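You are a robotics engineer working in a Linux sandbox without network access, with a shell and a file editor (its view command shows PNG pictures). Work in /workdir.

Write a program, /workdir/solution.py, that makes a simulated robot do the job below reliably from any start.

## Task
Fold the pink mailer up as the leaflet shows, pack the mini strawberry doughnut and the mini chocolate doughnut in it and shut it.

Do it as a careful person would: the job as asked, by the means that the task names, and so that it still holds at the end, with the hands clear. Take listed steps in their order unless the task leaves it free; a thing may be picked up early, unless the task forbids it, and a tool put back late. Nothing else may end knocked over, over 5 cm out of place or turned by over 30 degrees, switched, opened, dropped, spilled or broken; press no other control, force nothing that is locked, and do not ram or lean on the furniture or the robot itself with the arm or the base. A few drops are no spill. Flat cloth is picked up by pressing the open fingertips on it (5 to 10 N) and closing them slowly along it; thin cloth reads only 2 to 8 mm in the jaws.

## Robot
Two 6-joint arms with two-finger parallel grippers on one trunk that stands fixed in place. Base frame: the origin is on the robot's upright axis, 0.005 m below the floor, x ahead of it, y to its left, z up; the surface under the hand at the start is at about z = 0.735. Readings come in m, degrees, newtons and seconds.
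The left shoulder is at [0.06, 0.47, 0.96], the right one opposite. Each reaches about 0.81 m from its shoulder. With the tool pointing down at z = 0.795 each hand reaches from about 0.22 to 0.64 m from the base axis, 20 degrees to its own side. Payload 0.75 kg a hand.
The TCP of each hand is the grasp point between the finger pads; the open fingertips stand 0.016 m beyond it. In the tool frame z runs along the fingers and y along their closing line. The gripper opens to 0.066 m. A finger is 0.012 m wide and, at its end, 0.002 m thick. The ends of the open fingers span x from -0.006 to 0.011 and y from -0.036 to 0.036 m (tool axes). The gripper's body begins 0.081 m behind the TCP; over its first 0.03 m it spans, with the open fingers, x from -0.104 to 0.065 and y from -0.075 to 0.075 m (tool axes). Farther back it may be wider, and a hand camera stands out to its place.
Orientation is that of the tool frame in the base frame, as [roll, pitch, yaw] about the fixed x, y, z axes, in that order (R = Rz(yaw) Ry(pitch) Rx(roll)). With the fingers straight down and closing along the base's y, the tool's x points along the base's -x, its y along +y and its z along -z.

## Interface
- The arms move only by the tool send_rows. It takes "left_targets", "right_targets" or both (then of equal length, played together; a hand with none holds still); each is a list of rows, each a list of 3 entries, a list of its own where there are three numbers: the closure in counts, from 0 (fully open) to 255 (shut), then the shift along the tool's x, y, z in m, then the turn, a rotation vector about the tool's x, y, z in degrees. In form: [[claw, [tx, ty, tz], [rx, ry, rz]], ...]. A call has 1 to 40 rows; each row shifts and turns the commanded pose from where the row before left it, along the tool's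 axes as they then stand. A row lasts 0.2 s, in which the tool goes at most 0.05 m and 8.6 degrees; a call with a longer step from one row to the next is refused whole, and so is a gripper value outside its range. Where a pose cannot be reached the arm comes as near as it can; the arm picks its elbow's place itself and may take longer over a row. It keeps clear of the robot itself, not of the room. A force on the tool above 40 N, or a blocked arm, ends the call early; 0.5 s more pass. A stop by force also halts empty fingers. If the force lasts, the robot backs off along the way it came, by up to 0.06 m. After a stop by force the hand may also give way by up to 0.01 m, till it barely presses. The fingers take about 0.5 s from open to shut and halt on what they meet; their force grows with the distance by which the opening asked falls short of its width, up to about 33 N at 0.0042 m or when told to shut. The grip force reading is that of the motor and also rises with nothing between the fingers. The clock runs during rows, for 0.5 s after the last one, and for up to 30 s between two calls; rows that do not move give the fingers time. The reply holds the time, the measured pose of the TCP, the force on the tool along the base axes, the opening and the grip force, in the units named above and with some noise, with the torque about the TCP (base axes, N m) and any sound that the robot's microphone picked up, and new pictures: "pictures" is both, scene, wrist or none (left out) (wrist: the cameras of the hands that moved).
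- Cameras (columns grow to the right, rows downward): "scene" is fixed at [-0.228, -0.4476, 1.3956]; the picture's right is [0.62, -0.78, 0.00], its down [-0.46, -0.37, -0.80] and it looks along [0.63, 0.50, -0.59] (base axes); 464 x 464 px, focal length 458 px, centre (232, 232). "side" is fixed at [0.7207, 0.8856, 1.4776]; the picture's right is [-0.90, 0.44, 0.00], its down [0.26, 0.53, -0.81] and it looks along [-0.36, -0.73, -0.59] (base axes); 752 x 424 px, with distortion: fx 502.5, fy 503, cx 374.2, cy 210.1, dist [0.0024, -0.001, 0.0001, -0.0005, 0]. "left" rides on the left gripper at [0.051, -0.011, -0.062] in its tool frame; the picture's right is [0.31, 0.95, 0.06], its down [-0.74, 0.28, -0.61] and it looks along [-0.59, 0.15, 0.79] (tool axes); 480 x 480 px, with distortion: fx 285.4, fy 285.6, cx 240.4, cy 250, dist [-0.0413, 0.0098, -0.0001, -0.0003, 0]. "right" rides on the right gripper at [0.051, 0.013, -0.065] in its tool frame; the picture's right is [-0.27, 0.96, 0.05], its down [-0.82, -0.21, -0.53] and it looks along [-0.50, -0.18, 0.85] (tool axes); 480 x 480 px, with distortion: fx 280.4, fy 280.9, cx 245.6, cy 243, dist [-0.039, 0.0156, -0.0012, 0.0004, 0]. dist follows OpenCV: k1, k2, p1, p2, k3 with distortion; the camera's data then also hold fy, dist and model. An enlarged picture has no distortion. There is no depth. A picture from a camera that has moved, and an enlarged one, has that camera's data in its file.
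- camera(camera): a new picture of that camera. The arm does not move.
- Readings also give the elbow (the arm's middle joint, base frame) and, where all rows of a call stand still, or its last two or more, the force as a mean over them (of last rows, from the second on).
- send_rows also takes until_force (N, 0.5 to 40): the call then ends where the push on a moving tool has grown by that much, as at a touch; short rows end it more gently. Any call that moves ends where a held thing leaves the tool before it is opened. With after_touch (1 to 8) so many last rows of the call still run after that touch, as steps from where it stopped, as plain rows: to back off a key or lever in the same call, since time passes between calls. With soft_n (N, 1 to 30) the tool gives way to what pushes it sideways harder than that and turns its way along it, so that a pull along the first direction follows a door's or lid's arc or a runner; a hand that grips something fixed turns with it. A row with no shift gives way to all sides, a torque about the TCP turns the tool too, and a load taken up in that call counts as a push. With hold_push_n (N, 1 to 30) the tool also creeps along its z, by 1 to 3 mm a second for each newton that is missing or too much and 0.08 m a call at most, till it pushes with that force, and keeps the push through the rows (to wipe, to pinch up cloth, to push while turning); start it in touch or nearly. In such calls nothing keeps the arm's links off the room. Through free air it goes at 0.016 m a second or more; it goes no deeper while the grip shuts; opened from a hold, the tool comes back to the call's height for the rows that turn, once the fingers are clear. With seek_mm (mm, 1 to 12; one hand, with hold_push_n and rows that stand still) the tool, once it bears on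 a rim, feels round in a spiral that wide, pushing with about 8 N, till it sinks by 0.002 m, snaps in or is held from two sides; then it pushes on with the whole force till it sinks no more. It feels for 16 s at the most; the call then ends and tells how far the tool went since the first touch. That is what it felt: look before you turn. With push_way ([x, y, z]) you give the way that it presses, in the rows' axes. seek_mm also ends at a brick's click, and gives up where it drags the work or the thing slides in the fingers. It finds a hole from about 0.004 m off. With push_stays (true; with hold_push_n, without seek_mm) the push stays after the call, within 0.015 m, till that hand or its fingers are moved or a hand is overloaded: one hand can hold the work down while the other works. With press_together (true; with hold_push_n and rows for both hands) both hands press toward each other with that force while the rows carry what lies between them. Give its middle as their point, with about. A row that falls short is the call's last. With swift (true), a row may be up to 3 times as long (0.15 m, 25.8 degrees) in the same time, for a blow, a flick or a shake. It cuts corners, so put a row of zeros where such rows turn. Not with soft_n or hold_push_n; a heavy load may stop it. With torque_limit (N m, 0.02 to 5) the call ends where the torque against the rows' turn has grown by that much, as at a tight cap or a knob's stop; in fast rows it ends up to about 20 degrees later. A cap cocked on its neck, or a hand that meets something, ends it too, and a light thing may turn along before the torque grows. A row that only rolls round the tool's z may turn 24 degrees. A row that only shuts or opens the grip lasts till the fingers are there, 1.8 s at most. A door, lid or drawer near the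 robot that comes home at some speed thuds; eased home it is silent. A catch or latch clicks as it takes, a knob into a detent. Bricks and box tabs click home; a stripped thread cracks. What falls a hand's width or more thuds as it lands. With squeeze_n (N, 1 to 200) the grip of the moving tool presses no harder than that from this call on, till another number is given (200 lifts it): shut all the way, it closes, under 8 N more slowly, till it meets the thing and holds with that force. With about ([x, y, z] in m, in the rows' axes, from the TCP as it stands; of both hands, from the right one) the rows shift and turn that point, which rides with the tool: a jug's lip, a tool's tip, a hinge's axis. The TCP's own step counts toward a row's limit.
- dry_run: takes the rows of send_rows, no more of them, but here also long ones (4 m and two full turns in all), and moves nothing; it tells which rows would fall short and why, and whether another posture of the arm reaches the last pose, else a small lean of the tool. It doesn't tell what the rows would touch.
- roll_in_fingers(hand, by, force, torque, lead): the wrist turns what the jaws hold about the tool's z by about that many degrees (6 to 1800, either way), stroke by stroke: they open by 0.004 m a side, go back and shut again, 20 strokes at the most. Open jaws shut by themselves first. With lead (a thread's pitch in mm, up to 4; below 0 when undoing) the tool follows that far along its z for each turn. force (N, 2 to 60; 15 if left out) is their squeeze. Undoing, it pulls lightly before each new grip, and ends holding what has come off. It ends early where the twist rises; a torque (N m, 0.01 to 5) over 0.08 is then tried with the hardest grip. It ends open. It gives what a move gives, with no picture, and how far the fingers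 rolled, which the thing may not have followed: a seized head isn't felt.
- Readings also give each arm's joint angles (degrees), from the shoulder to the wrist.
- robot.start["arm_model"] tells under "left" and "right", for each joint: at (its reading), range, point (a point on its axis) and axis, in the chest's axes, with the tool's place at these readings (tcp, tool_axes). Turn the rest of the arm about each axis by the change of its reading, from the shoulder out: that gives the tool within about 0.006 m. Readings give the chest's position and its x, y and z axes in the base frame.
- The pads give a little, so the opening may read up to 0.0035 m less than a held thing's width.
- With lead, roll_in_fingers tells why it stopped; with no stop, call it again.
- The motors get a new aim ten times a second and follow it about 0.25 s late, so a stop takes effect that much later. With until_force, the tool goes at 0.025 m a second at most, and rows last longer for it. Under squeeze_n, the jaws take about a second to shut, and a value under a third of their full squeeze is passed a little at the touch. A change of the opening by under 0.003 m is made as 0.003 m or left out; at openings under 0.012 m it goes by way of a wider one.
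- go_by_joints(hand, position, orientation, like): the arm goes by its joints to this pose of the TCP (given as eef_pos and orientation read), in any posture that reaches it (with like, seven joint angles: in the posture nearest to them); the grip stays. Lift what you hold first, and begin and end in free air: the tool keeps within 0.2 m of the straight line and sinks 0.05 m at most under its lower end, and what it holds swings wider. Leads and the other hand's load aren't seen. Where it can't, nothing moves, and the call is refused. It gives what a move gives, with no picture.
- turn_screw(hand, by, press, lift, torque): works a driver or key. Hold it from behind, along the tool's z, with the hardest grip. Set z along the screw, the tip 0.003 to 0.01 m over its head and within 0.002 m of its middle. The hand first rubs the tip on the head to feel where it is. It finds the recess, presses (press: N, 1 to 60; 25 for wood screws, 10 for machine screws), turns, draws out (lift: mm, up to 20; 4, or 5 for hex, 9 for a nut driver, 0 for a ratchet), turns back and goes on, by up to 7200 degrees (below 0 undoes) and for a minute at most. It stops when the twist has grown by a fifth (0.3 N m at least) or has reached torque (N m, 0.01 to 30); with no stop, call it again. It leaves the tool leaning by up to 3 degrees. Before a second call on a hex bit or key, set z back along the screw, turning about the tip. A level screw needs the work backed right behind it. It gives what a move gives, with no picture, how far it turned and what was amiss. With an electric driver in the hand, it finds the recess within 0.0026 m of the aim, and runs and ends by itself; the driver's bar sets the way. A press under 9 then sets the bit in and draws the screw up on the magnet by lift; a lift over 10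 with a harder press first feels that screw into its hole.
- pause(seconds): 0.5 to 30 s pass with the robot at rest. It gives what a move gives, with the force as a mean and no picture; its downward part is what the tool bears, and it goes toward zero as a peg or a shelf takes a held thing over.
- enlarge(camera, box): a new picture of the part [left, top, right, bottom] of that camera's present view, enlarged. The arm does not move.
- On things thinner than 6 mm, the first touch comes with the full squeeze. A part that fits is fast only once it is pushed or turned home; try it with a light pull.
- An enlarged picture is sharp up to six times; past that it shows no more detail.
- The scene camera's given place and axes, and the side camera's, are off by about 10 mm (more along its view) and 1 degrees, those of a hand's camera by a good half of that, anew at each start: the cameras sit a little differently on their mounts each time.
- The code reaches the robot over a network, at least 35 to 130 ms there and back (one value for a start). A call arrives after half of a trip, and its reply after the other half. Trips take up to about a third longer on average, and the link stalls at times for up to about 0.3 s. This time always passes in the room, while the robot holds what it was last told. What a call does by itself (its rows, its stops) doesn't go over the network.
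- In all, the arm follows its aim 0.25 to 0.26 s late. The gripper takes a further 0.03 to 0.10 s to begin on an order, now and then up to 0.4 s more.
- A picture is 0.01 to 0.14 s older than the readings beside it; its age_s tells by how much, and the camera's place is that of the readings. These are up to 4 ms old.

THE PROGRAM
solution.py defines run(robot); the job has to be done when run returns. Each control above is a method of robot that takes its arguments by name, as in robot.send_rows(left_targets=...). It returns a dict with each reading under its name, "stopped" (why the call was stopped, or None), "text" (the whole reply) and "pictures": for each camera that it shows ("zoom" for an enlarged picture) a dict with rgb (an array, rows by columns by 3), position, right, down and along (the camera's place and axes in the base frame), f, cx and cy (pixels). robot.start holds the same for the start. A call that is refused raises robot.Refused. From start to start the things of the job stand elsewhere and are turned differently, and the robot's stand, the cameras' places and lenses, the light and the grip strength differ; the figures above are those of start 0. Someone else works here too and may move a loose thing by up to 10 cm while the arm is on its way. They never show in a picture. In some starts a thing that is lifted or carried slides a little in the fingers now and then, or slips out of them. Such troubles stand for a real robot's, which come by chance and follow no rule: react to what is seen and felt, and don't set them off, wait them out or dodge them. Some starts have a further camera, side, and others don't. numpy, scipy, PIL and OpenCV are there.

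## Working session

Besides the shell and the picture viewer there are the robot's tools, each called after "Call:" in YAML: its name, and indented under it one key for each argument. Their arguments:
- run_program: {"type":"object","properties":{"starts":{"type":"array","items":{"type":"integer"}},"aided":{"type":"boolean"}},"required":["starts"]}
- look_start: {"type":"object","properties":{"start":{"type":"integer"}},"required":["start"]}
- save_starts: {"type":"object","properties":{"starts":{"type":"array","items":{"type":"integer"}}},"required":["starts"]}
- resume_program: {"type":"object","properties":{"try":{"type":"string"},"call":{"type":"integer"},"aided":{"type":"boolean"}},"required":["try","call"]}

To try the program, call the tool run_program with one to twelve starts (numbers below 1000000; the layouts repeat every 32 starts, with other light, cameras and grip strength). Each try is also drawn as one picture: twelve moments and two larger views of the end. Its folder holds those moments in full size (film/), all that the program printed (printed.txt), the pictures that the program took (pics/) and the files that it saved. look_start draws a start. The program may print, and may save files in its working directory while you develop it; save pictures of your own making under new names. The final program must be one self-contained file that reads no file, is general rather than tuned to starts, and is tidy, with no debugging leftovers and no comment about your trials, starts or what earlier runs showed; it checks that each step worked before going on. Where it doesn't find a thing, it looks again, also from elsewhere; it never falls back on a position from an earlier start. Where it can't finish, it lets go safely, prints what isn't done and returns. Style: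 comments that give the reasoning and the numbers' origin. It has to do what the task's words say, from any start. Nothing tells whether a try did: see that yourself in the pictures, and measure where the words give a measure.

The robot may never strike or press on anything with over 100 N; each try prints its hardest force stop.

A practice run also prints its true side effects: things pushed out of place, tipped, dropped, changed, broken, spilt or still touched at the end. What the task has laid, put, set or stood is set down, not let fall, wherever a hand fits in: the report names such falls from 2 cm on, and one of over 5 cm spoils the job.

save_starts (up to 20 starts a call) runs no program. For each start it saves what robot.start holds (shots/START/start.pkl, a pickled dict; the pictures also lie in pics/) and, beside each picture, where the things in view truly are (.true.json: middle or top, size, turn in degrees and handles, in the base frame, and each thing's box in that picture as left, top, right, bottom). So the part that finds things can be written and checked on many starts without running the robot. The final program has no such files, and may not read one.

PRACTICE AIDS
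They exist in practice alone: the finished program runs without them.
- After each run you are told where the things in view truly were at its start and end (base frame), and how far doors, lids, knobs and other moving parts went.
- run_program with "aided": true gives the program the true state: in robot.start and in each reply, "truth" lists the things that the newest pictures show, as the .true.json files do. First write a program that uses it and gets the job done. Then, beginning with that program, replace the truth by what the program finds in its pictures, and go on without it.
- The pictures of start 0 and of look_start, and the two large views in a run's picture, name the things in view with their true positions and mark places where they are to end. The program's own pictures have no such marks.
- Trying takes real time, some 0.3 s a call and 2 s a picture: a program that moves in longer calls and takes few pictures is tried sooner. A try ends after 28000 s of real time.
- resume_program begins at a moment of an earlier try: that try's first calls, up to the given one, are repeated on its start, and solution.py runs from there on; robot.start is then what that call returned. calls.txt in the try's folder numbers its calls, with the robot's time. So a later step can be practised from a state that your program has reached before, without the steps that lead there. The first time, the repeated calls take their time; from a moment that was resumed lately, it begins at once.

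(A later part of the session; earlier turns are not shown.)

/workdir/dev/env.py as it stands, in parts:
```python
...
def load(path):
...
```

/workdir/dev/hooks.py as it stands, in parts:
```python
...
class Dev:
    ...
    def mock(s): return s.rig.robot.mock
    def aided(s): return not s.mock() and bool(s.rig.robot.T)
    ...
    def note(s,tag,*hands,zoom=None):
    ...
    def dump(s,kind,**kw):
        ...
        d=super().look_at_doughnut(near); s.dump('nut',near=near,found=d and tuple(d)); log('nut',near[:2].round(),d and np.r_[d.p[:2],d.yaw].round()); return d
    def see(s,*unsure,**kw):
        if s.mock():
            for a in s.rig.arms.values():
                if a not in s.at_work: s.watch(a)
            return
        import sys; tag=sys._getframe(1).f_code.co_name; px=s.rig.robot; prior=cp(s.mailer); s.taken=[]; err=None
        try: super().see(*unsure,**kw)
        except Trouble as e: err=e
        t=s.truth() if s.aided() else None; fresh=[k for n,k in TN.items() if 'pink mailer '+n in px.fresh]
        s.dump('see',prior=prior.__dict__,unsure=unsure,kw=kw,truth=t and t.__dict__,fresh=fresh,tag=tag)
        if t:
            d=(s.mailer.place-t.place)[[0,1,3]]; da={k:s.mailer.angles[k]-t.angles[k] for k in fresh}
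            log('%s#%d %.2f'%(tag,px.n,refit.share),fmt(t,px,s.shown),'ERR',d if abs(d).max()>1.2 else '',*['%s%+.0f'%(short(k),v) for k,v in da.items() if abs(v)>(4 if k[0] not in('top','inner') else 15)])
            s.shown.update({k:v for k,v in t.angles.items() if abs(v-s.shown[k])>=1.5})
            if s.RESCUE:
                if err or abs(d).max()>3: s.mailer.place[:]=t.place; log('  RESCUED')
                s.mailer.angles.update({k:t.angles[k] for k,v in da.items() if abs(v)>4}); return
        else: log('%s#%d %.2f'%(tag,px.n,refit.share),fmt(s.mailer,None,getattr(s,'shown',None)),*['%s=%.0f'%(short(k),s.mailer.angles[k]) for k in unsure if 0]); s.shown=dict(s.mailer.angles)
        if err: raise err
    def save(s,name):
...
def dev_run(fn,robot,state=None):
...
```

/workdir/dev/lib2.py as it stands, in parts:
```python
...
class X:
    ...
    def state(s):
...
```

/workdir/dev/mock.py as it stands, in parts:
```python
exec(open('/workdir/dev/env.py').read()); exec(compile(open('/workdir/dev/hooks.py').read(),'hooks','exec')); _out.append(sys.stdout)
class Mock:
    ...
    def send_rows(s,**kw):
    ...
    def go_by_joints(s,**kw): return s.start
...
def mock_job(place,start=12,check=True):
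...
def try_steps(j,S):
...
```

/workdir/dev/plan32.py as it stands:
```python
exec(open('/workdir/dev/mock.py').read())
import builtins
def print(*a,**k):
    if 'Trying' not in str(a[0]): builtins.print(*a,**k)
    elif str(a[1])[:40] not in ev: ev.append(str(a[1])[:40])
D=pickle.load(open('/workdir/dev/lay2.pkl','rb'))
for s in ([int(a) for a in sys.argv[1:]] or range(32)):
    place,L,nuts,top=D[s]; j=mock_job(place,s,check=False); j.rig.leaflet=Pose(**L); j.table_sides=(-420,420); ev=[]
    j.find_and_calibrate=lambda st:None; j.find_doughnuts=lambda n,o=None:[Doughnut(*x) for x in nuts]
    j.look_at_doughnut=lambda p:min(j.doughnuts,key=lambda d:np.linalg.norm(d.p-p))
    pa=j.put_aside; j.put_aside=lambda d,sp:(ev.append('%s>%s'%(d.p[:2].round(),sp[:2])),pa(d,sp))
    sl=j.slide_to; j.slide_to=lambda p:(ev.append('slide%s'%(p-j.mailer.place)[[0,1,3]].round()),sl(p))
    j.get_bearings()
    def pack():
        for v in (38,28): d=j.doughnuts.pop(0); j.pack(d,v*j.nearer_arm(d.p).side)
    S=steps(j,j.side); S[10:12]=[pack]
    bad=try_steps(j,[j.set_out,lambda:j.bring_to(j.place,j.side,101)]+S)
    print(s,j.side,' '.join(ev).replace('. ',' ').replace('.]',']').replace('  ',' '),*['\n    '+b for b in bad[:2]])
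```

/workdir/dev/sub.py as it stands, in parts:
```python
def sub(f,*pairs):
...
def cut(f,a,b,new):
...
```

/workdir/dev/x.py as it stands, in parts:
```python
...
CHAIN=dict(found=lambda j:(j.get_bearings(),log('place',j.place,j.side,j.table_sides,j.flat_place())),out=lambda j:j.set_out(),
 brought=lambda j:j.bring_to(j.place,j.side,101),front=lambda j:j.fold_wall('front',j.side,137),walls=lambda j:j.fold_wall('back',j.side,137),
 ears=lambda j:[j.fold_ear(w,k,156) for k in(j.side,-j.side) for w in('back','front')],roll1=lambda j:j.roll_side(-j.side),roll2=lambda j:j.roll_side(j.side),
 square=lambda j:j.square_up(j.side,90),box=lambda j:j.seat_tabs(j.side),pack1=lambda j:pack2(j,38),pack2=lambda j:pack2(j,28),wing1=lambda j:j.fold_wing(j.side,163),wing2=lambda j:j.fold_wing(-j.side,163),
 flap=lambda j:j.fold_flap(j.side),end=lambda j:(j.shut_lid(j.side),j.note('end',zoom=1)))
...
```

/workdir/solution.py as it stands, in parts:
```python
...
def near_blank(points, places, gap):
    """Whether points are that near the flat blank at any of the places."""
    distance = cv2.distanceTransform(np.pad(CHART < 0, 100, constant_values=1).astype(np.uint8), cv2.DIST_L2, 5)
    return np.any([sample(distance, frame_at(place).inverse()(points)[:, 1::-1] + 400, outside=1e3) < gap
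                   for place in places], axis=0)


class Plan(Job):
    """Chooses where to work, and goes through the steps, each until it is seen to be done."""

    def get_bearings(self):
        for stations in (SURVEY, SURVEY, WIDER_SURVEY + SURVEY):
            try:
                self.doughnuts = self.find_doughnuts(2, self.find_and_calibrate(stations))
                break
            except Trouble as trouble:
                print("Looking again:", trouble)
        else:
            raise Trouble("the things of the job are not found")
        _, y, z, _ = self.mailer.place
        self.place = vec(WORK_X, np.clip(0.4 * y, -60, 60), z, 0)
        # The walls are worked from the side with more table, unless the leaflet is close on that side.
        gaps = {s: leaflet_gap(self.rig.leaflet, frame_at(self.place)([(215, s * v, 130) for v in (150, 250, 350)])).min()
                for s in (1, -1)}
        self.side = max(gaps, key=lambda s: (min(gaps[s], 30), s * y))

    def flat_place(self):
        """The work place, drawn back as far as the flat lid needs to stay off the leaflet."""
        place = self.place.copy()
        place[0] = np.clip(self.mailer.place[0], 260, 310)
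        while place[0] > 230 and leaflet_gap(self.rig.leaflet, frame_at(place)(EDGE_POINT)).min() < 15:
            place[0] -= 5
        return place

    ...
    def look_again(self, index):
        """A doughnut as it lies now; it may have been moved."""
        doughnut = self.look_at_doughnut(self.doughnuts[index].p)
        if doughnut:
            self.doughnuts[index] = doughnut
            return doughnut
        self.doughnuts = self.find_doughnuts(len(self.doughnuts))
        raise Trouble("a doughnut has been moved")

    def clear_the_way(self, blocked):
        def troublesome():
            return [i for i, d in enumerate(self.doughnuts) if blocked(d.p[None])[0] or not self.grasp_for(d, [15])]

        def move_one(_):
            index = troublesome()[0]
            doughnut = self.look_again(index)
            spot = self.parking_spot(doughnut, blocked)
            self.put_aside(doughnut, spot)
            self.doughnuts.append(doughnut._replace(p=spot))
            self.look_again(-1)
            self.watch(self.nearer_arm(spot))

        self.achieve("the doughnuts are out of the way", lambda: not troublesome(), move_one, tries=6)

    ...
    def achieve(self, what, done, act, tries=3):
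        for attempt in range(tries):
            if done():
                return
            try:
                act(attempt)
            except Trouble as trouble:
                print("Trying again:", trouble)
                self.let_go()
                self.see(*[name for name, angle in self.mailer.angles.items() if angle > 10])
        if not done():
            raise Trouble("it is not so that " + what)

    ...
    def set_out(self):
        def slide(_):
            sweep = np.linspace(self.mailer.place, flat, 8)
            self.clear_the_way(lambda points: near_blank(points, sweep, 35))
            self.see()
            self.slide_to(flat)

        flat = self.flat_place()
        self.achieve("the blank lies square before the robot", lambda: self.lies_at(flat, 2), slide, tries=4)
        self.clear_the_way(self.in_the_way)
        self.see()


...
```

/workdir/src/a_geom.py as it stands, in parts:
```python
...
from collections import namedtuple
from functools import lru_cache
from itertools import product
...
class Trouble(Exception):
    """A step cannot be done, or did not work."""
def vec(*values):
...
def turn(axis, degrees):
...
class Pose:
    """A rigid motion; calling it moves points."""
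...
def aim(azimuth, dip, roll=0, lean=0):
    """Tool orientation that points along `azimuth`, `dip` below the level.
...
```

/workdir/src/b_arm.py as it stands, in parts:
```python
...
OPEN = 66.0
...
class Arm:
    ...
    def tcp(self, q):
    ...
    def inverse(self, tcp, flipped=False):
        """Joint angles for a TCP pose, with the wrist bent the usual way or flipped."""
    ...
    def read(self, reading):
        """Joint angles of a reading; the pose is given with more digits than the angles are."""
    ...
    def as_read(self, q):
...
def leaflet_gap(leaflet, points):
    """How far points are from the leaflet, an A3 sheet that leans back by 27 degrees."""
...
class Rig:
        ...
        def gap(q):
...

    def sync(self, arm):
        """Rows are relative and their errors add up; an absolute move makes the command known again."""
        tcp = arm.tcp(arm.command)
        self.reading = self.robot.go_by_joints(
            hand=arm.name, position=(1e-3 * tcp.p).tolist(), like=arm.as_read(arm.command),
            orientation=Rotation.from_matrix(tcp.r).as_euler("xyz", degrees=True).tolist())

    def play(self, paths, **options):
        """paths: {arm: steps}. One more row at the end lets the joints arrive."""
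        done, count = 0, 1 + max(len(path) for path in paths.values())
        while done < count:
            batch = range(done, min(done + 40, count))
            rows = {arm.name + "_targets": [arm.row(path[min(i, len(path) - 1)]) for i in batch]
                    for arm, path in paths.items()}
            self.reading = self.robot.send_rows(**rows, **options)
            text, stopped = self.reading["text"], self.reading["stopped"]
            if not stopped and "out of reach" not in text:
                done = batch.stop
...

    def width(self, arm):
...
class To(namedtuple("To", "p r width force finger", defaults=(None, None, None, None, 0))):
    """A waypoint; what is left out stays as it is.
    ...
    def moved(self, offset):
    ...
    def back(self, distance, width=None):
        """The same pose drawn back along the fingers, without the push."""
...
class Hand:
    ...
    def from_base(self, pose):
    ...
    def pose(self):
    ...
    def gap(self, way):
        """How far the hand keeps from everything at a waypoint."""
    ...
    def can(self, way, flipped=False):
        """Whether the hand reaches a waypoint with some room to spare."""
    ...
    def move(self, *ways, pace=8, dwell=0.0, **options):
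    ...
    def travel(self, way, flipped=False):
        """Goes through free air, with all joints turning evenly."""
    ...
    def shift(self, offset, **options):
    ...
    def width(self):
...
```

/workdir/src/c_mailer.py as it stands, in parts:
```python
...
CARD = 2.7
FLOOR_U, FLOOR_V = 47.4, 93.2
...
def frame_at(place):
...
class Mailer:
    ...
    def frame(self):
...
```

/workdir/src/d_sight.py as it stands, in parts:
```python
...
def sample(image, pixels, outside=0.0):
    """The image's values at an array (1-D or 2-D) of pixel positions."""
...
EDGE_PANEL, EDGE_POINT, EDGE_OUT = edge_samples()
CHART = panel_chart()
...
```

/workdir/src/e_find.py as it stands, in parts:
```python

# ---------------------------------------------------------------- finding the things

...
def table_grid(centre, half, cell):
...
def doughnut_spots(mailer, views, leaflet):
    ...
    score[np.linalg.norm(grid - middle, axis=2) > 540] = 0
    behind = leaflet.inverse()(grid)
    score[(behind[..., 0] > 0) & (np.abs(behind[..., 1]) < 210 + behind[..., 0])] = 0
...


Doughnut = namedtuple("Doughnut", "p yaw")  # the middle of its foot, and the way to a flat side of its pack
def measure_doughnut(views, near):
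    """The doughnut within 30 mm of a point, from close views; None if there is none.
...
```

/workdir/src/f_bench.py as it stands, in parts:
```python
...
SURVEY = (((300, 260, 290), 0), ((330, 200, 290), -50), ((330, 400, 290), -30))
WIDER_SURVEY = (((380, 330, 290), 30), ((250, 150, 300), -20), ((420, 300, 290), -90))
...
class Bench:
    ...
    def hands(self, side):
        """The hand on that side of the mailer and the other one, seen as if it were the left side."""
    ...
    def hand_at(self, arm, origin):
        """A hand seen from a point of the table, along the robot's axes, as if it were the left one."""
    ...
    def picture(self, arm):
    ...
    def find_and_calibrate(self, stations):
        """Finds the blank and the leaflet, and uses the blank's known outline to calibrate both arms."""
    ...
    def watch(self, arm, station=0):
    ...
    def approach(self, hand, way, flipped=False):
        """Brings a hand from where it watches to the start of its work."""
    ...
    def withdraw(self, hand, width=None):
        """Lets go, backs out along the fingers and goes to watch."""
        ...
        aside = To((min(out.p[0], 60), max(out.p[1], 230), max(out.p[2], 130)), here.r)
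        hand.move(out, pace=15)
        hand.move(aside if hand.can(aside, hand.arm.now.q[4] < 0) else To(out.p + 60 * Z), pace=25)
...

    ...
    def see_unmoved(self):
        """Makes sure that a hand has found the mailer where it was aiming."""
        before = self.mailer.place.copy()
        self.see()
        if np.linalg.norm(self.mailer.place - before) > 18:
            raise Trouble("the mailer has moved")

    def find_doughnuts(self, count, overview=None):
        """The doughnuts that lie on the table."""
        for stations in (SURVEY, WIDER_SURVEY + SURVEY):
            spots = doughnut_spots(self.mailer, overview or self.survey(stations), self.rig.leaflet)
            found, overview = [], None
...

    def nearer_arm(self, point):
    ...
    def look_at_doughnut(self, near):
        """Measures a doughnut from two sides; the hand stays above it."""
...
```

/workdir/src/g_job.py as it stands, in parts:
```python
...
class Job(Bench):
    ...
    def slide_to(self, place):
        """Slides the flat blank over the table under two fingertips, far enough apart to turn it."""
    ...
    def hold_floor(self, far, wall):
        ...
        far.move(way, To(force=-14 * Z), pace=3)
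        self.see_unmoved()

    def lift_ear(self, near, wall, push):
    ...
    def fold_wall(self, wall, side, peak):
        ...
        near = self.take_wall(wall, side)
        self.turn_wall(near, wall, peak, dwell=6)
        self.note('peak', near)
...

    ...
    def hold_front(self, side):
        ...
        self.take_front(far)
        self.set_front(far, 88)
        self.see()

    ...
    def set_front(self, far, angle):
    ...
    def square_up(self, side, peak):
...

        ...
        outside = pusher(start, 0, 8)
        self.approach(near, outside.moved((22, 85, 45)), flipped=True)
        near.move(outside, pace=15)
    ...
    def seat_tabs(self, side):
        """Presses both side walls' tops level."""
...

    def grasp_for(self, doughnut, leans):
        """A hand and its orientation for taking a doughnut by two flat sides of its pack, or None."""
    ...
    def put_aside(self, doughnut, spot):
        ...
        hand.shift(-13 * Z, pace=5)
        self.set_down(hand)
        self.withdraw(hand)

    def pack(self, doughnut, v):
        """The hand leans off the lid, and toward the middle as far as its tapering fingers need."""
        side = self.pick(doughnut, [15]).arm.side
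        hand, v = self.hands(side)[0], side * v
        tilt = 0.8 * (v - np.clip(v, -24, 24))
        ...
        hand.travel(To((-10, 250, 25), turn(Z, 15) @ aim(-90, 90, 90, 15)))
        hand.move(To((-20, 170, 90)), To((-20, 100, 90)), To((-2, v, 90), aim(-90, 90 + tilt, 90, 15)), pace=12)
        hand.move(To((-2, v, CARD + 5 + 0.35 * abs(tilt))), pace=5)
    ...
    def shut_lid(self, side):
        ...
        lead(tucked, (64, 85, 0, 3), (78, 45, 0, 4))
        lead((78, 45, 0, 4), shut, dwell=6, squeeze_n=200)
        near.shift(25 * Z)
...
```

```bash
cd /workdir && cat > src/h_plan.py <<'E'


# ---------------------------------------------------------------- the order of the work

WORK_X = 354  # here the hands clear the robot's plate
# The hands' farthest points toward the leaflet, in the mailer's frame, when the walls are worked from the left.
ELBOW_ROOM = np.array([(221, 146, 70), (270, 275, 140), (229, 276, 101), (230, 368, 160), (197, 400, 125),
                       (163, -380, 156), (166, -271, 55), (168, -334, 125)], float)
BLANK_DISTANCE = cv2.distanceTransform(np.pad(CHART < 0, 100, constant_values=1).astype(np.uint8), cv2.DIST_L2, 5)


def near_blank(points, places, gap):
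    """Whether points are that near the flat blank at any of the places."""
    return np.any([sample(BLANK_DISTANCE, frame_at(place).inverse()(points)[:, 1::-1] + 400, outside=1e3) < gap
                   for place in places], axis=0)


def widened(test, points):
    """The test for points that may be 9 mm off, as a doughnut is when it has been put down."""
    return np.any([test(points + 9 * way) for way in (X, -X, Y, -Y)], axis=0)


class Plan(Job):
    """Chooses where to work, and goes through the steps, each until it is seen to be done."""

    def __init__(self, robot):
        super().__init__(robot)
        self.place = self.side = None  # where the mailer is folded, and from which side its walls are
        self.packed = []

    def achieve(self, what, done, act, *arguments, tries=3):
        for _ in range(tries):
            if done():
                return
            try:
                act(*arguments)
            except Trouble as trouble:
                print("Trying again:", trouble)
                self.let_go()
                self.see(*[name for name, angle in self.mailer.angles.items() if angle > 10])
        if not done():
            raise Trouble("it is not so that " + what)

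    def fold(self, name, least, act, *arguments):
        self.achieve(f"the crease {name} is folded", lambda: self.mailer.angles[name] > least, act, *arguments)

    def let_go(self):
        """Frees the hands, last the one that holds the work down; a doughnut is lowered first."""
        for arm in sorted(self.at_work, key=lambda arm: np.linalg.norm(arm.now.force)):
            hand = self.hands(arm.side)[0]
            if arm.now.width == 0 and hand.width() > 40:
                hand.shift((8 - hand.pose().p[2]) * Z, pace=5)
            self.withdraw(hand, np.clip(hand.width() + 10, 25, OPEN) if hand.width() > 0.8 else None)

    # ------------------------------------------------------------ making room

    def get_bearings(self):
        for stations in (SURVEY, SURVEY, WIDER_SURVEY + SURVEY):
            try:
                self.doughnuts = self.find_doughnuts(2, self.find_and_calibrate(stations))
                return
            except Trouble as trouble:
                print("Looking again:", trouble)
        raise Trouble("the things of the job are not found")

    def choose_place(self):
        """Keeps the hands off the leaflet, and moves the blank and the doughnuts no more than that needs."""
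        def cost(choice):
            self.place, self.side = choice
            room = leaflet_gap(self.rig.leaflet, frame_at(self.place)(ELBOW_ROOM * (1, self.side, 1))).min()
            parking = sum(min(self.parking(d, self.in_the_way)[1], default=1000) for d in self.doughnuts)
            return 40 * max(20 - room, 0) + parking + abs(self.place[1] - y) + self.place[1]**2 / 60

        _, y, z, _ = self.mailer.place
        self.place, self.side = min(product([vec(WORK_X, y, z, 0) for y in range(-60, 61, 15)], (1, -1)), key=cost)

    def flat_place(self):
        """The work place, drawn back as far as the flat lid needs to stay off the leaflet."""
        place = self.place.copy()
        place[0] = np.clip(self.mailer.place[0], 260, 310)
        while place[0] > 230 and leaflet_gap(self.rig.leaflet, frame_at(place)(EDGE_POINT)).min() < 15:
            place[0] -= 5
        return place

    def lies_at(self, place, slack):
        return bool(np.all(np.abs(self.mailer.place - place) < slack * vec(8, 20, 1, 3)))

    def in_the_way(self, points):
        """Whether a doughnut there would be met by the blank or a low hand: their swept areas, widened by 35 mm."""
        def within(place, u_to, v_from, v_to):
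            u, v, _ = frame_at(place).inverse()(points).T
            return (u < u_to) & (self.side * v > v_from) & (self.side * v < v_to)

        met = within(self.place, 65, -420, 420) | within(self.place, 122, -348, 348) | within(self.place, 208, 40, 262)
        if self.mailer.angles["back"] < 25:
            flat = self.flat_place()
            met |= near_blank(points, [flat], 35) | within(flat, 170, 0, 312)
        return met

    def parking(self, doughnut, blocked):
        """The free spots of the table, and for each a cost: the way there, and more if it is far out or needed later."""
        spots = table_grid((440, 0, doughnut.p[2]), (180, 520), 10).reshape(-1, 3)
        x, y, _ = self.rig.leaflet.inverse()(spots).T
        far = np.linalg.norm((spots - self.nearer_arm(doughnut.p).shoulder)[:, :2], axis=1)
        free = (x > -380) & (x < 120) & (y > self.table_sides[0] + 45) & (y < self.table_sides[1] - 45)
        free &= (leaflet_gap(self.rig.leaflet, spots) > 42) & ~widened(blocked, spots) & (far < 700)
        for other in self.doughnuts:
            free &= (np.linalg.norm(spots - other.p, axis=1) > 100) | (other is doughnut)
        cost = np.linalg.norm(spots - doughnut.p, axis=1) + 2 * np.maximum(far - 570, 0)
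        return spots[free], (cost + 300 * widened(self.in_the_way, spots))[free]

    def look_again(self, index):
        """A doughnut as it lies now; it may have been moved."""
        doughnut = self.look_at_doughnut(self.doughnuts[index].p)
        if not doughnut:
            del self.doughnuts[index]
            raise Trouble("a doughnut is not where it was")
        self.doughnuts[index] = doughnut
        return doughnut

    def one_is_lost(self):
        return len(self.doughnuts) + len(self.packed) != 2

    def move_doughnut(self, doughnut, spots, costs):
        self.put_aside(doughnut, spots[np.argsort(costs)[:60]])
        self.watch(self.nearer_arm(self.look_again(-1).p))

    def clear_the_way(self, blocked):
        def troublesome():
            return [i for i, doughnut in enumerate(self.doughnuts) if blocked(doughnut.p[None])[0]]

        def move_one():
            if self.one_is_lost():
                self.doughnuts = self.find_doughnuts(2)
            else:
                doughnut = self.look_again(troublesome()[0])
                self.move_doughnut(doughnut, *self.parking(doughnut, blocked))

        self.achieve("the doughnuts are out of the way", lambda: not (self.one_is_lost() or troublesome()),
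                     move_one, tries=9)

    def set_out(self):
        def slide():
            sweep = np.linspace(self.mailer.place, flat, 8)
            self.clear_the_way(lambda points: near_blank(points, sweep, 35))
            self.see_unmoved()
            self.slide_to(flat)

        self.see()
        self.choose_place()
        flat = self.flat_place()
        self.achieve("the blank lies square before the robot", lambda: self.lies_at(flat, 2), slide, tries=5)
        self.clear_the_way(self.in_the_way)
        self.see()

    # ------------------------------------------------------------ the leaflet's steps

    def raise_walls(self):
        self.achieve("the blank is at the work place", lambda: self.mailer.angles["back"] > 43 and self.lies_at(self.place, 1),
                     self.bring_to, self.place, self.side, 101, tries=4)
        self.fold("front", 66, self.fold_wall, "front", self.side, 137)
        self.fold("back", 58, self.fold_wall, "back", self.side, 137)

    def fold_ears(self):
        for side, wall in product((self.side, -self.side), ("back", "front")):
            self.fold((wall + " ear", side), 80, self.fold_ear, wall, side, 156)

    def roll_sides(self):
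        angles = self.mailer.angles
        for side in (-self.side, self.side):
            self.achieve("a side wall is locked",
                         lambda: angles["outer", side] > 72 and angles["top", side] + angles["inner", side] > 160,
                         self.roll_side, side)

    def finish_box(self):
        self.fold("back", 84, self.square_up, self.side, 90)
        self.seat_tabs(self.side)

    def pack_doughnuts(self):
        def pack_one():
            if self.one_is_lost():
                self.packed = self.look_inside(self.side)
                self.doughnuts = self.find_doughnuts(2 - len(self.packed))
                return
            doughnut = self.look_again(0)
            side = self.nearer_arm(doughnut.p).side
            if self.grasps(doughnut, [15]):
                # The two lie 66 mm apart, so that a finger fits between them, and leave room for the lid's wings.
                taken = [self.mailer.frame().inverse()(other.p)[1] for other in self.packed]
                self.pack(doughnut, np.clip(taken[0] - np.copysign(66, taken[0]), -42, 42) if taken else 37 * side)
                self.packed = self.look_inside(side)
            else:
                spots, _ = self.parking(doughnut, lambda points: np.linalg.norm(points - self.place[:3], axis=1) < 210)
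                self.move_doughnut(doughnut, spots, np.linalg.norm(spots - self.mailer.frame()((60, 270 * side, 0)), axis=1))

        self.achieve("both doughnuts are in the box", lambda: len(self.packed) == 2, pack_one, tries=10)

    def fold_wings(self):
        for side in (self.side, -self.side):
            self.fold(("wing", side), 89, self.fold_wing, side, 163)

    def close(self):
        self.fold("flap", 45, self.fold_flap, self.side)
        self.fold("lid", 78, self.shut_lid, self.side)


def run(robot):
    plan = Plan(robot)
    steps = [("finding the things", plan.get_bearings), ("making room", plan.set_out),
             ("raising the walls", plan.raise_walls), ("folding the ears", plan.fold_ears),
             ("rolling the side walls", plan.roll_sides), ("squaring the box", plan.finish_box),
             ("packing the doughnuts", plan.pack_doughnuts), ("folding the wings", plan.fold_wings),
             ("shutting the lid", plan.close)]
    try:
        while steps:
            steps[0][1]()
            del steps[0]
    except Trouble as trouble:
        print(f"Stopped: {trouble}. Not done: {', '.join(name for name, _ in steps)}.")
        with suppress(Trouble):
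            plan.let_go()
E
cat > /tmp/p.py <<'E'
exec(open('/workdir/dev/sub.py').read())
sub('src/a_geom.py','from functools','from contextlib import suppress\nfrom functools')
sub('src/b_arm.py','''    def sync(self, arm):''','''    def call(self, control, **arguments):
        try:
            self.reading = control(**arguments)
        except self.robot.Refused as refusal:
            raise Trouble(f"a move was refused: {refusal}") from None

    def sync(self, arm):''',
'''        self.reading = self.robot.go_by_joints(
            hand=arm.name, position=(1e-3 * tcp.p).tolist(), like=arm.as_read(arm.command),
            orientation=Rotation.from_matrix(tcp.r).as_euler("xyz", degrees=True).tolist())''',
'''        self.call(self.robot.go_by_joints, hand=arm.name, position=(1e-3 * tcp.p).tolist(),
                  orientation=Rotation.from_matrix(tcp.r).as_euler("xyz", degrees=True).tolist(),
                  like=arm.as_read(arm.command))''',
'self.reading = self.robot.send_rows(**rows, **options)','self.call(self.robot.send_rows, **rows, **options)')
sub('src/g_job.py','(22, 85, 45)','(34, 85, 52)','''        self.set_front(far, 88)
        self.see()''','''        self.set_front(far, 88)
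        self.see_unmoved()''','''"lid")
        self.see()''','''"lid")
        self.see_unmoved()''')
cut('src/g_job.py','    def grasp_for(','    def pack(','''    def grasps(self, doughnut, leans):
        """Hands and orientations for taking a doughnut by two flat sides of its pack, the best first."""
        own, lying = self.nearer_arm(doughnut.p), self.doughnuts
        self.doughnuts = [other for other in lying if other is not doughnut]
        grasps = ((self.hand_at(arm, doughnut.p),
                   turn(Z, (arm.side * doughnut.yaw + 45) % 90 + quarter + askew) @ aim(-90, 90, 90, lean))
                  for arm, lean, askew, quarter in product((own, self.rig.arms[-own.side]), leans, (0, 15, -15),
                                                           (-45, 45, 135, 225)))
        grasps = [(hand, r) for hand, r in grasps if hand.can(To(5 * Z, r)) and hand.can(To(70 * Z, r))
                  and all(hand.gap(To(z * Z, r, OPEN)) > 6 for z in (22, 70))]
        self.doughnuts = lying
        return grasps

    def pick(self, doughnut, hand, r):
        """Takes a doughnut, far more lightly than the 7 N that dent it."""
        self.approach(hand, To(70 * Z, r, OPEN))
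        self.doughnuts = [other for other in self.doughnuts if other is not doughnut]
        seen = self.doughnut_under(hand, doughnut.p)
        if not seen or np.linalg.norm(seen.p - doughnut.p) > 8:
            raise Trouble("a doughnut has been moved")
        hand.move(To(5 * Z), pace=6)
        hand.move(To(width=0), dwell=2, squeeze_n=3)
        self.note('picked', hand)
        self.check_held(hand)

    def check_held(self, hand):
        if hand.width() < 40:
            raise Trouble("a doughnut has been missed or has slipped out")

    def set_down(self, hand):
        self.check_held(hand)
        self.withdraw(hand, min(OPEN, hand.width() + 9))

    def put_aside(self, doughnut, spots):
        """Carries a doughnut just above the table to the first of the spots that a hand can bring it to."""
        grasps = self.grasps(doughnut, (0, 15, -15, 28, -28, 40, -40))
        for spot, (hand, r), yaw in product(spots, grasps, (0, 30, -30, 60, -60)):
            way = To(hand.from_base(Pose(spot)).p + 18 * Z, turn(Z, yaw) @ r)
            if hand.can(way) and hand.can(way.back(70)):
                break
        else:
            raise Trouble("there is no room within reach to put a doughnut aside")
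        self.pick(doughnut, hand, r)
        hand.shift(13 * Z)
        hand.travel(way)
        hand.shift(-13 * Z, pace=5)
        self.check_held(hand)
        self.doughnuts.append(doughnut._replace(p=spot))
        self.set_down(hand)

''')
sub('src/g_job.py','''        side = self.pick(doughnut, [15]).arm.side
        hand, v = self.hands(side)[0], side * v''','''        hand, r = self.grasps(doughnut, [15])[0]
        self.pick(doughnut, hand, r)
        hand, v = self.hands(hand.arm.side)[0], hand.arm.side * v''',
'''        hand.move(To((-20, 170, 90))''','''        self.check_held(hand)
        hand.move(To((-20, 170, 90))''',
'''        self.set_down(hand)
        self.withdraw(hand)
        self.see()''','''        self.set_down(hand)
        self.see()''',', dwell=6, squeeze_n=200)',', dwell=6)')
sub('src/f_bench.py','''        hand.move(out, pace=15)''','''        hand.move(out, pace=12, squeeze_n=200)''',
'''        for stations in (SURVEY, WIDER_SURVEY + SURVEY):
            spots''','''        if not count:
            return []
        for stations in (SURVEY, WIDER_SURVEY + SURVEY):
            spots''')
open('/workdir/src/f_bench.py','a').write('''
    def doughnut_under(self, hand, near):
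        return measure_doughnut([self.picture(hand.arm)], near)

    def look_inside(self, side):
        """The doughnuts that lie in the open box."""
        hand, found = self.hands(side)[0], []
        self.approach(hand, To((-40, 0, 125), aim(-90, 90, 90, 15), OPEN))
        view = self.picture(hand.arm)
        self.at_work.discard(hand.arm)
        self.watch(hand.arm)
        for v in (30, -30):
            doughnut = measure_doughnut([view], self.mailer.frame()((0, v, CARD)))
            if doughnut and all(np.linalg.norm(doughnut.p - other.p) > 40 for other in found):
                found.append(doughnut)
        return found
''')
sub('src/e_find.py','''    behind = leaflet''','''    score[(np.abs(mailer.frame().inverse()(grid))[..., :2] < (FLOOR_U, FLOOR_V)).all(2)] = 0
    behind = leaflet''')
sub('dev/hooks.py','''    def see(s,*unsure,**kw):''','''    def nut_truth(s):
        G=frame_at(s.gauge[0])*frame_at(s.gauge[1]).inverse(); px=s.rig.robot
        return [G((1e3*t['centre'][0],1e3*t['centre'][1],s.mailer.place[2])) for n,t in px.T.items() if 'dough' in n]
    def doughnut_under(s,hand,near):
        if s.mock(): return Doughnut(near,0)
        d=super().doughnut_under(hand,near); s.dump('under',near=near,found=d and tuple(d)); log('under',d and (d.p-near)[:2])
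        if s.aided() and s.RESCUE and min(np.linalg.norm(p-near) for p in s.nut_truth())<6: return Doughnut(near,0)
        return d
    def look_inside(s,side):
        if s.mock(): return s.packed+[Doughnut(s.mailer.frame()((0,37*side,0)),0)]
        r=super().look_inside(side); F=s.mailer.frame().inverse(); T=[p for p in s.nut_truth() if (abs(F(p))[:2]<(47,90)).all()] if s.aided() else []
        s.dump('inside',found=[tuple(d) for d in r],nuts=T); log('inside',*[F(d.p)[:2].round() for d in r],'true',*[F(p)[:2].round() for p in T])
        return [Doughnut(p,0) for p in T] if s.aided() and s.RESCUE else r
    def choose_place(s):
        super().choose_place(); log('place',s.place[1],'side',s.side,'table',s.table_sides[0],'flat',s.flat_place()[0].round())
    def see(s,*unsure,**kw):''',"tag=sys._getframe(1).f_code.co_name; px","tag=sys._getframe(1+(sys._getframe(1).f_code.co_name=='see_unmoved')).f_code.co_name; px",
"HBOX={","def print(*a,**k):\n    import builtins\n    builtins.print(*a,**k) if k else log('PRINT',*a)\nHBOX={")
open('/workdir/dev/x.py','w').write('''CHAIN=dict(found='get_bearings',out='set_out',walls='raise_walls',ears='fold_ears',rolls='roll_sides',box='finish_box',packed='pack_doughnuts',wings='fold_wings',end='close')
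def chain(robot,state=None,until='end'):
    def exp(j):
        K=list(CHAIN)
        for k in K[K.index(state.split('/')[1])+1 if state else 0:K.index(until)+1]: getattr(j,CHAIN[k])(); j.save(k)
        j.note('end',zoom=1)
    dev_run(exp,robot,state)
''')
open('/workdir/dev/plan32.py','w').write('''exec(open('/workdir/dev/mock.py').read())
import builtins
def log(*a):
    t=' '.join(map(str,a)).replace('PRINT Trying again:','!')[:48]
    if t not in ev: ev.append(t)
D=pickle.load(open('/workdir/dev/lay2.pkl','rb')); R={1:-394,2:-385,5:-389,9:-445}
for s in ([int(a) for a in sys.argv[1:]] or range(32)):
    place,L,nuts,top=D[s]; j=mock_job(place,s,check=False); j.rig.leaflet=Pose(**L); j.table_sides=(R.get(s,-400),R.get(s,-400)+800); ev=[]
    j.find_and_calibrate=lambda st:None; j.find_doughnuts=lambda n,o=None:[Doughnut(*x) for x in nuts]
    j.look_at_doughnut=lambda p:min(j.doughnuts,key=lambda d:np.linalg.norm(d.p-p))
    pa=j.put_aside; j.put_aside=lambda d,sp:(pa(d,sp),ev.append('%s>%s'%(d.p[:2].round(),j.doughnuts[-1].p[:2])))
    sl=j.slide_to; j.slide_to=lambda p:(ev.append('slide%s'%(p-j.mailer.place)[[0,1,3]].round()),sl(p))
    j.get_bearings()
    bad=try_steps(j,[j.set_out,j.raise_walls,j.fold_ears,j.roll_sides,j.finish_box,j.pack_doughnuts,j.fold_wings,j.close])
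    builtins.print(s,re.sub('table.*flat \\S+','',' '.join(ev)).replace('. ',' ').replace('.]',']').replace('  ',' ').replace('[ ','['),*['\\n    '+b[-150:] for b in bad[:1]])
''')
E
python3 /tmp/p.py; sed -i "s/^exec(open('\/workdir\/dev\/env.py').read()); exec(compile(open('\/workdir\/dev\/hooks.py').read(),'hooks','exec')); _out.append(sys.stdout)/&/" dev/mock.py
export OMP_NUM_THREADS=1; (python3 dev/plan32.py $(seq 0 15) > /tmp/a.txt 2>&1 & python3 dev/plan32.py $(seq 16 31) > /tmp/b.txt 2>&1; wait); cat /tmp/a.txt /tmp/b.txt | cut -c1-220
```

```text
/workdir/dev/plan32.py:15: SyntaxWarning: invalid escape sequence '\S'
  builtins.print(s,re.sub('table.*flat \S+','',' '.join(ev)).replace('. ',' ').replace('.]',']').replace('  ',' ').replace('[ ','['),*['\n    '+b[-150:] for b in bad[:1]])
0 place -15.0 side -1 [587 73]>[540 160] [308 -310]>[570 -310] slide[-40 56 34]
1 place 30.0 side 1 ! there is no room within reach to put a doughnu ! it is not so that the doughnuts are out of the ! the left hand cannot reach [411 -59 806] (j ! the right hand has no room at [51 -119 73 ! the left h
    achieve:42<set_out:152 it is not so that the blank lies square before the robot
2 place -30.0 side 1 [351 -298]>[430 -390] [452 161]>[490 250]
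3 place -60.0 side -1 [396 -195]>[580 -220] slide[27 -140  -8] [330 315]>[330 370]
4 place 15.0 side -1 slide[0 -6 10] [407 -319]>[430 -350]
5 place -45.0 side -1 slide[0 -60 -35] [501 -188]>[580 -170]
6 place 15.0 side -1 slide[0 -2 19] [472 -260]>[490 -260]
7 place 15.0 side 1 slide[0 -61 -6] [412 283]>[490 290] [473 -208]>[490 -210]
8 place 30.0 side -1 slide[-15 -8 -8] [428 -237]>[490 -250] [403 265]>[490 270]
9 place -30.0 side 1 [289 -301]>[430 -390] slide[0 9 17] [495 172]>[490 250]
10 place 0.0 side 1 slide[18 35 -14] [286 -340]>[290 -430] [485 202]>[580 180]
11 place -30.0 side -1 slide[-43 46 25]
12 place -30.0 side 1 slide[-40 -11 -5] [432 297]>[430 330] [451 -253]>[490 -250]
13 place -30.0 side -1 slide[0 14 -29] [371 231]>[490 230] [377 -366]>[430 -390]
14 place -30.0 side 1 [479 36]>[580 120] slide[0 168  5]
15 place 0.0 side -1 slide[-38 14  4] [400 -338]>[430 -360]
/workdir/dev/plan32.py:15: SyntaxWarning: invalid escape sequence '\S'
  builtins.print(s,re.sub('table.*flat \S+','',' '.join(ev)).replace('. ',' ').replace('.]',']').replace('  ',' ').replace('[ ','['),*['\n    '+b[-150:] for b in bad[:1]])
16 place 30.0 side -1 [509 283]>[530 300] slide[-31 -69 -13] [430 -265]>[490 -260]
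17 place 30.0 side 1 slide[-5 -80 -8] [459 320]>[490 320]
18 place -30.0 side -1 [414 118]>[490 160] slide[-10 124  9] [387 -396]>[430 -400]
19 place 15.0 side 1 slide[0 -12 -6] [436 -265]>[490 -260] [507 232]>[510 290]
20 place -15.0 side 1 [312 261]>[430 350] slide[-38 -2 -23]
21 place 45.0 side -1 [424 -146]>[490 -230] [378 255]>[490 260]
22 place 0.0 side 1 [418 84]>[580 220] slide[-5 93 17] [313 -335]>[310 -430]
23 place 0.0 side 1 slide[29 11 9] [321 -313]>[430 -360] [330 278]>[490 280]
24 place 45.0 side -1 [363 -232]>[430 -320] [454 239]>[490 240]
25 place -30.0 side -1 [447 -284]>[490 -310] [452 170]>[490 170] slide[-10 14 35]
26 place 60.0 side 1 [488 -86]>[530 -110] slide[-27 -141  5] [464 395]>[480 410]
27 place -30.0 side -1 slide[-25  8 15]
28 place -45.0 side -1 [507 100]>[510 140] [533 -326]>[550 -340] slide[-69 80 10]
29 place -30.0 side -1 slide[0 119  5] [602 64]>[420 180]
30 place 0.0 side -1 [488 95]>[530 150] slide[0 91 11]
31 place -15.0 side -1 slide[0 17 -21] [371 -299]>[490 -290] [443 271]>[490 270]
```

```bash
cd /workdir && sed -i "s/re.sub('table/re.sub(r'table/" dev/plan32.py; dev/go None
```

```text
(no output)
```

Call:
run_program:
  starts: [0,2,3,5,9,10,14,16,22,26,28,29]
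  aided: true

```text
start 0: the program ran to its end; ended at 1323 s after 766 calls; force stops 0; side effects: none; picture: runs/067_start0/film.png
truly, at the start (base frame, m): pink mailer middle [0.35, -0.071, 0.736], turned -124.0 degrees; mini strawberry doughnut middle [0.587, 0.073, 0.749], turned 103.0 degrees; pink mailer inside top [0.353, -0.073, 0.738], turned -124.0 degrees; mini chocolate doughnut middle [0.308, -0.31, 0.749], turned -119.0 degrees; pink mailer right lid wing middle [0.425, -0.252, 0.736], turned to 0.0 degrees (shut 90.0, open 0.0); pink mailer right back ear middle [0.355, -0.208, 0.736], turned to 0.0 degrees (shut 90.0, open 0.0); pink mailer lid middle [0.486, -0.163, 0.736], turned to -0.0 degrees (shut 90.0, open 0.0); pink mailer back wall middle [0.419, -0.117, 0.736], turned to -0.0 degrees (shut 90.0, open 0.0); pink mailer right outer wall middle [0.278, -0.178, 0.736], turned to -0.0 degrees (shut 90.0, open 0.0); pink mailer right wall top middle [0.256, -0.21, 0.736], turned to -0.0 degrees (shut 90.0, open 0.0); pink mailer tuck flap middle [0.551, -0.206, 0.736], turned to -0.0 degrees (shut 90.0, open 0.0); pink mailer right inner wall middle [0.235, -0.242, 0.736], turned to -0.0 degrees (shut 90.0, open 0.0); pink mailer right front ear middle [0.22, -0.117, 0.736], turned to -0.0 degrees (shut 90.0, open 0.0); pink mailer left lid wing middle [0.545, -0.073, 0.736], turned to 0.0 degrees (shut 90.0, open 0.0); pink mailer left back ear middle [0.479, -0.025, 0.736], turned to 0.0 degrees (shut 90.0, open 0.0); pink mailer front wall middle [0.281, -0.025, 0.736], turned to -0.0 degrees (shut 90.0, open 0.0)
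truly, at the end (base frame, m): pink mailer middle [0.347, 0.01, 0.737], turned -93.0 degrees; mini strawberry doughnut middle [0.35, 0.047, 0.752], turned 176.0 degrees; pink mailer inside top [0.351, 0.009, 0.738], turned -93.0 degrees; mini chocolate doughnut middle [0.345, -0.019, 0.752], turned -89.0 degrees; pink mailer right lid wing middle [0.389, -0.101, 0.852], turned to 1.2 degrees (shut 90.0, open 0.0); pink mailer left lid wing middle [0.403, 0.114, 0.852], turned to -1.3 degrees (shut 90.0, open 0.0); pink mailer right wall top middle [0.342, -0.08, 0.807], turned to 94.9 degrees (shut 90.0, open 0.0); pink mailer left wall top middle [0.353, 0.1, 0.807], turned to 91.8 degrees (shut 90.0, open 0.0); pink mailer tuck flap middle [0.397, 0.007, 0.931], turned to -0.0 degrees (shut 90.0, open 0.0); pink mailer right outer wall middle [0.341, -0.084, 0.772], turned to 89.6 degrees (shut 90.0, open 0.0); pink mailer left outer wall middle [0.353, 0.103, 0.772], turned to 89.6 degrees (shut 90.0, open 0.0); pink mailer right inner wall middle [0.342, -0.077, 0.772], turned to 84.5 degrees (shut 90.0, open 0.0); pink mailer right back ear middle [0.368, -0.082, 0.771], turned to 89.4 degrees (shut 90.0, open 0.0); pink mailer left front ear middle [0.326, 0.101, 0.77], turned to 89.4 degrees (shut 90.0, open 0.0); pink mailer left inner wall middle [0.352, 0.096, 0.773], turned to 87.6 degrees (shut 90.0, open 0.0); pink mailer left back ear middle [0.379, 0.098, 0.771], turned to 89.4 degrees (shut 90.0, open 0.0)
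truly, parts that move: pink mailer right lid wing turns from 90 (shut) to 0 (open) degrees: 0 at the start, -0.4 to 4.4 on the way, 1.2 at the end; pink mailer right back ear turns from 90 (shut) to 0 (open) degrees: 0 at the start, -3.5 to 153.1 on the way, 89.4 at the end; pink mailer lid turns from 90 (shut) to 0 (open) degrees: -0 at the start, -1 to -0 on the way, -0.6 at the end; pink mailer back wall turns from 90 (shut) to 0 (open) degrees: -0 at the start, -0 to 136.6 on the way, 89.5 at the end; pink mailer right outer wall turns from 90 (shut) to 0 (open) degrees: -0 at the start, -0 to 90.4 on the way, 89.6 at the end; pink mailer right wall top turns from 90 (shut) to 0 (open) degrees: -0 at the start, -0.1 to 99.7 on the way, 94.9 at the end; pink mailer tuck flap turns from 90 (shut) to 0 (open) degrees: -0 at the start, -0 to -0 on the way, -0 at the end; pink mailer right inner wall turns from 90 (shut) to 0 (open) degrees: -0 at the start, -0 to 100.9 on the way, 84.5 at the end

start 2: the program ran to its end; ended at 599 s after 378 calls; force stops 0; side effects: none; picture: runs/067_start2/film.png
truly, at the start (base frame, m): pink mailer middle [0.271, -0.044, 0.724], turned -91.0 degrees; mini strawberry doughnut middle [0.351, -0.298, 0.736], turned 116.0 degrees; pink mailer inside top [0.275, -0.044, 0.725], turned -91.0 degrees; mini chocolate doughnut middle [0.452, 0.161, 0.736], turned 64.0 degrees; pink mailer left lid wing middle [0.437, 0.06, 0.724], turned to 0.0 degrees (shut 90.0, open 0.0); pink mailer left back ear middle [0.355, 0.065, 0.724], turned to 0.0 degrees (shut 90.0, open 0.0); pink mailer right back ear middle [0.35, -0.157, 0.724], turned to 0.0 degrees (shut 90.0, open 0.0); pink mailer left wall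 top middle [0.275, 0.124, 0.724], turned to -0.0 degrees (shut 90.0, open 0.0); pink mailer left outer wall middle [0.274, 0.085, 0.724], turned to -0.0 degrees (shut 90.0, open 0.0); pink mailer left inner wall middle [0.276, 0.162, 0.724], turned to -0.0 degrees (shut 90.0, open 0.0); pink mailer right lid wing middle [0.431, -0.156, 0.724], turned to 0.0 degrees (shut 90.0, open 0.0); pink mailer right wall top middle [0.267, -0.212, 0.724], turned to -0.0 degrees (shut 90.0, open 0.0); pink mailer right outer wall middle [0.268, -0.173, 0.724], turned to -0.0 degrees (shut 90.0, open 0.0); pink mailer right inner wall middle [0.266, -0.25, 0.724], turned to -0.0 degrees (shut 90.0, open 0.0); pink mailer lid middle [0.435, -0.048, 0.724], turned to -0.0 degrees (shut 90.0, open 0.0); pink mailer back wall middle [0.354, -0.046, 0.724], turned to -0.0 degrees (shut 90.0, open 0.0)
truly, at the end (base frame, m): pink mailer middle [0.357, 0.001, 0.724], turned -88.0 degrees; mini strawberry doughnut middle [0.439, -0.357, 0.736], turned 114.0 degrees; pink mailer inside top [0.361, 0.001, 0.725], turned -88.0 degrees; mini chocolate doughnut middle [0.583, 0.236, 0.736], turned 60.0 degrees; pink mailer left lid wing middle [0.476, 0.112, 0.812], turned to 0.0 degrees (shut 90.0, open 0.0); pink mailer right lid wing middle [0.481, -0.104, 0.812], turned to 0.0 degrees (shut 90.0, open 0.0); pink mailer right inner wall middle [0.362, -0.205, 0.724], turned to 0.2 degrees (shut 90.0, open 0.0); pink mailer left inner wall middle [0.351, 0.206, 0.724], turned to 0.0 degrees (shut 90.0, open 0.0); pink mailer right wall top middle [0.361, -0.167, 0.724], turned to 0.1 degrees (shut 90.0, open 0.0); pink mailer left wall top middle [0.352, 0.168, 0.724], turned to -0.0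 degrees (shut 90.0, open 0.0); pink mailer left back ear middle [0.419, 0.112, 0.753], turned to 14.5 degrees (shut 90.0, open 0.0); pink mailer right back ear middle [0.429, -0.108, 0.75], turned to 0.0 degrees (shut 90.0, open 0.0); pink mailer right outer wall middle [0.36, -0.128, 0.724], turned to 0.0 degrees (shut 90.0, open 0.0); pink mailer left outer wall middle [0.353, 0.13, 0.724], turned to 0.1 degrees (shut 90.0, open 0.0); pink mailer left front ear middle [0.273, 0.107, 0.734], turned to 27.2 degrees (shut 90.0, open 0.0); pink mailer right front ear middle [0.278, -0.112, 0.724], turned to 0.1 degrees (shut 90.0, open 0.0)
truly, parts that move: pink mailer left lid wing turns from 90 (shut) to 0 (open) degrees: 0 at the start, 0 to 0 on the way, 0 at the end; pink mailer left back ear turns from 90 (shut) to 0 (open) degrees: 0 at the start, 0 to 59.4 on the way, 14.5 at the end; pink mailer right back ear turns from 90 (shut) to 0 (open) degrees: 0 at the start, 0 to 0 on the way, 0 at the end; pink mailer left wall top turns from 90 (shut) to 0 (open) degrees: -0 at the start, -0 to -0 on the way, -0 at the end; pink mailer left outer wall turns from 90 (shut) to 0 (open) degrees: -0 at the start, -0 to 0.6 on the way, 0.1 at the end; pink mailer left inner wall turns from 90 (shut) to 0 (open) degrees: -0 at the start, -0 to -0 on the way, 0 at the end; pink mailer right lid wing turns from 90 (shut) to 0 (open) degrees: 0 at the start, 0 to 0 on the way, 0 at the end; pink mailer right wall top turns from 90 (shut) to 0 (open) degrees: -0 at the start, -0.1 to 0.1 on the way, 0.1 at the end

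start 3: the program ran to its end; ended at 717 s after 463 calls; force stops 0; side effects: none; picture: runs/067_start3/film.png
truly, at the start (base frame, m): pink mailer middle [0.233, 0.08, 0.741], turned -82.0 degrees; mini strawberry doughnut middle [0.396, -0.195, 0.754], turned -90.0 degrees; pink mailer inside top [0.237, 0.081, 0.742], turned -82.0 degrees; mini chocolate doughnut middle [0.33, 0.315, 0.754], turned 62.0 degrees; pink mailer right back ear middle [0.328, -0.019, 0.741], turned to 0.0 degrees (shut 90.0, open 0.0); pink mailer right lid wing middle [0.409, -0.005, 0.741], turned to 0.0 degrees (shut 90.0, open 0.0); pink mailer right wall top middle [0.255, -0.086, 0.741], turned to -0.0 degrees (shut 90.0, open 0.0); pink mailer right outer wall middle [0.25, -0.048, 0.741], turned to -0.0 degrees (shut 90.0, open 0.0); pink mailer right inner wall middle [0.26, -0.124, 0.741], turned to -0.0 degrees (shut 90.0, open 0.0); pink mailer left lid wing middle [0.381, 0.208, 0.741], turned to 0.0 degrees (shut 90.0, open 0.0); pink mailer left back ear middle [0.299, 0.201, 0.741], turned to 0.0 degrees (shut 90.0, open 0.0); pink mailer back wall middle [0.316, 0.091, 0.741], turned to -0.0 degrees (shut 90.0, open 0.0); pink mailer lid middle [0.396, 0.102, 0.741], turned to -0.0 degrees (shut 90.0, open 0.0); pink mailer right front ear middle [0.167, -0.04, 0.741], turned to -0.0 degrees (shut 90.0, open 0.0); pink mailer left outer wall middle [0.216, 0.208, 0.741], turned to -0.0 degrees (shut 90.0, open 0.0); pink mailer left wall top middle [0.211, 0.247, 0.741], turned to -0.0 degrees (shut 90.0, open 0.0)
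truly, at the end (base frame, m): pink mailer middle [0.355, 0.044, 0.741], turned -93.0 degrees; mini strawberry doughnut middle [0.489, -0.231, 0.754], turned -89.0 degrees; pink mailer inside top [0.359, 0.044, 0.743], turned -93.0 degrees; mini chocolate doughnut middle [0.431, 0.408, 0.754], turned 62.0 degrees; pink mailer right lid wing middle [0.444, -0.069, 0.846], turned to 0.0 degrees (shut 90.0, open 0.0); pink mailer left lid wing middle [0.456, 0.146, 0.846], turned to 0.0 degrees (shut 90.0, open 0.0); pink mailer left front ear middle [0.307, 0.158, 0.774], turned to -1.4 degrees (shut 90.0, open 0.0); pink mailer right front ear middle [0.298, -0.064, 0.775], turned to 8.8 degrees (shut 90.0, open 0.0); pink mailer right inner wall middle [0.343, -0.162, 0.741], turned to -0.0 degrees (shut 90.0, open 0.0); pink mailer right back ear middle [0.392, -0.048, 0.78], turned to 90.5 degrees (shut 90.0, open 0.0); pink mailer left inner wall middle [0.367, 0.249, 0.741], turned to 0.1 degrees (shut 90.0, open 0.0); pink mailer right wall top middle [0.346, -0.124, 0.741], turned to 0.1 degrees (shut 90.0, open 0.0); pink mailer left wall top middle [0.365, 0.211, 0.741], turned to -0.1 degrees (shut 90.0, open 0.0); pink mailer left back ear middle [0.423, 0.151, 0.772], turned to -1.3 degrees (shut 90.0, open 0.0); pink mailer tuck flap middle [0.483, 0.037, 0.918], turned to -0.0 degrees (shut 90.0, open 0.0); pink mailer right outer wall middle [0.348, -0.085, 0.741], turned to -0.0 degrees (shut 90.0, open 0.0)
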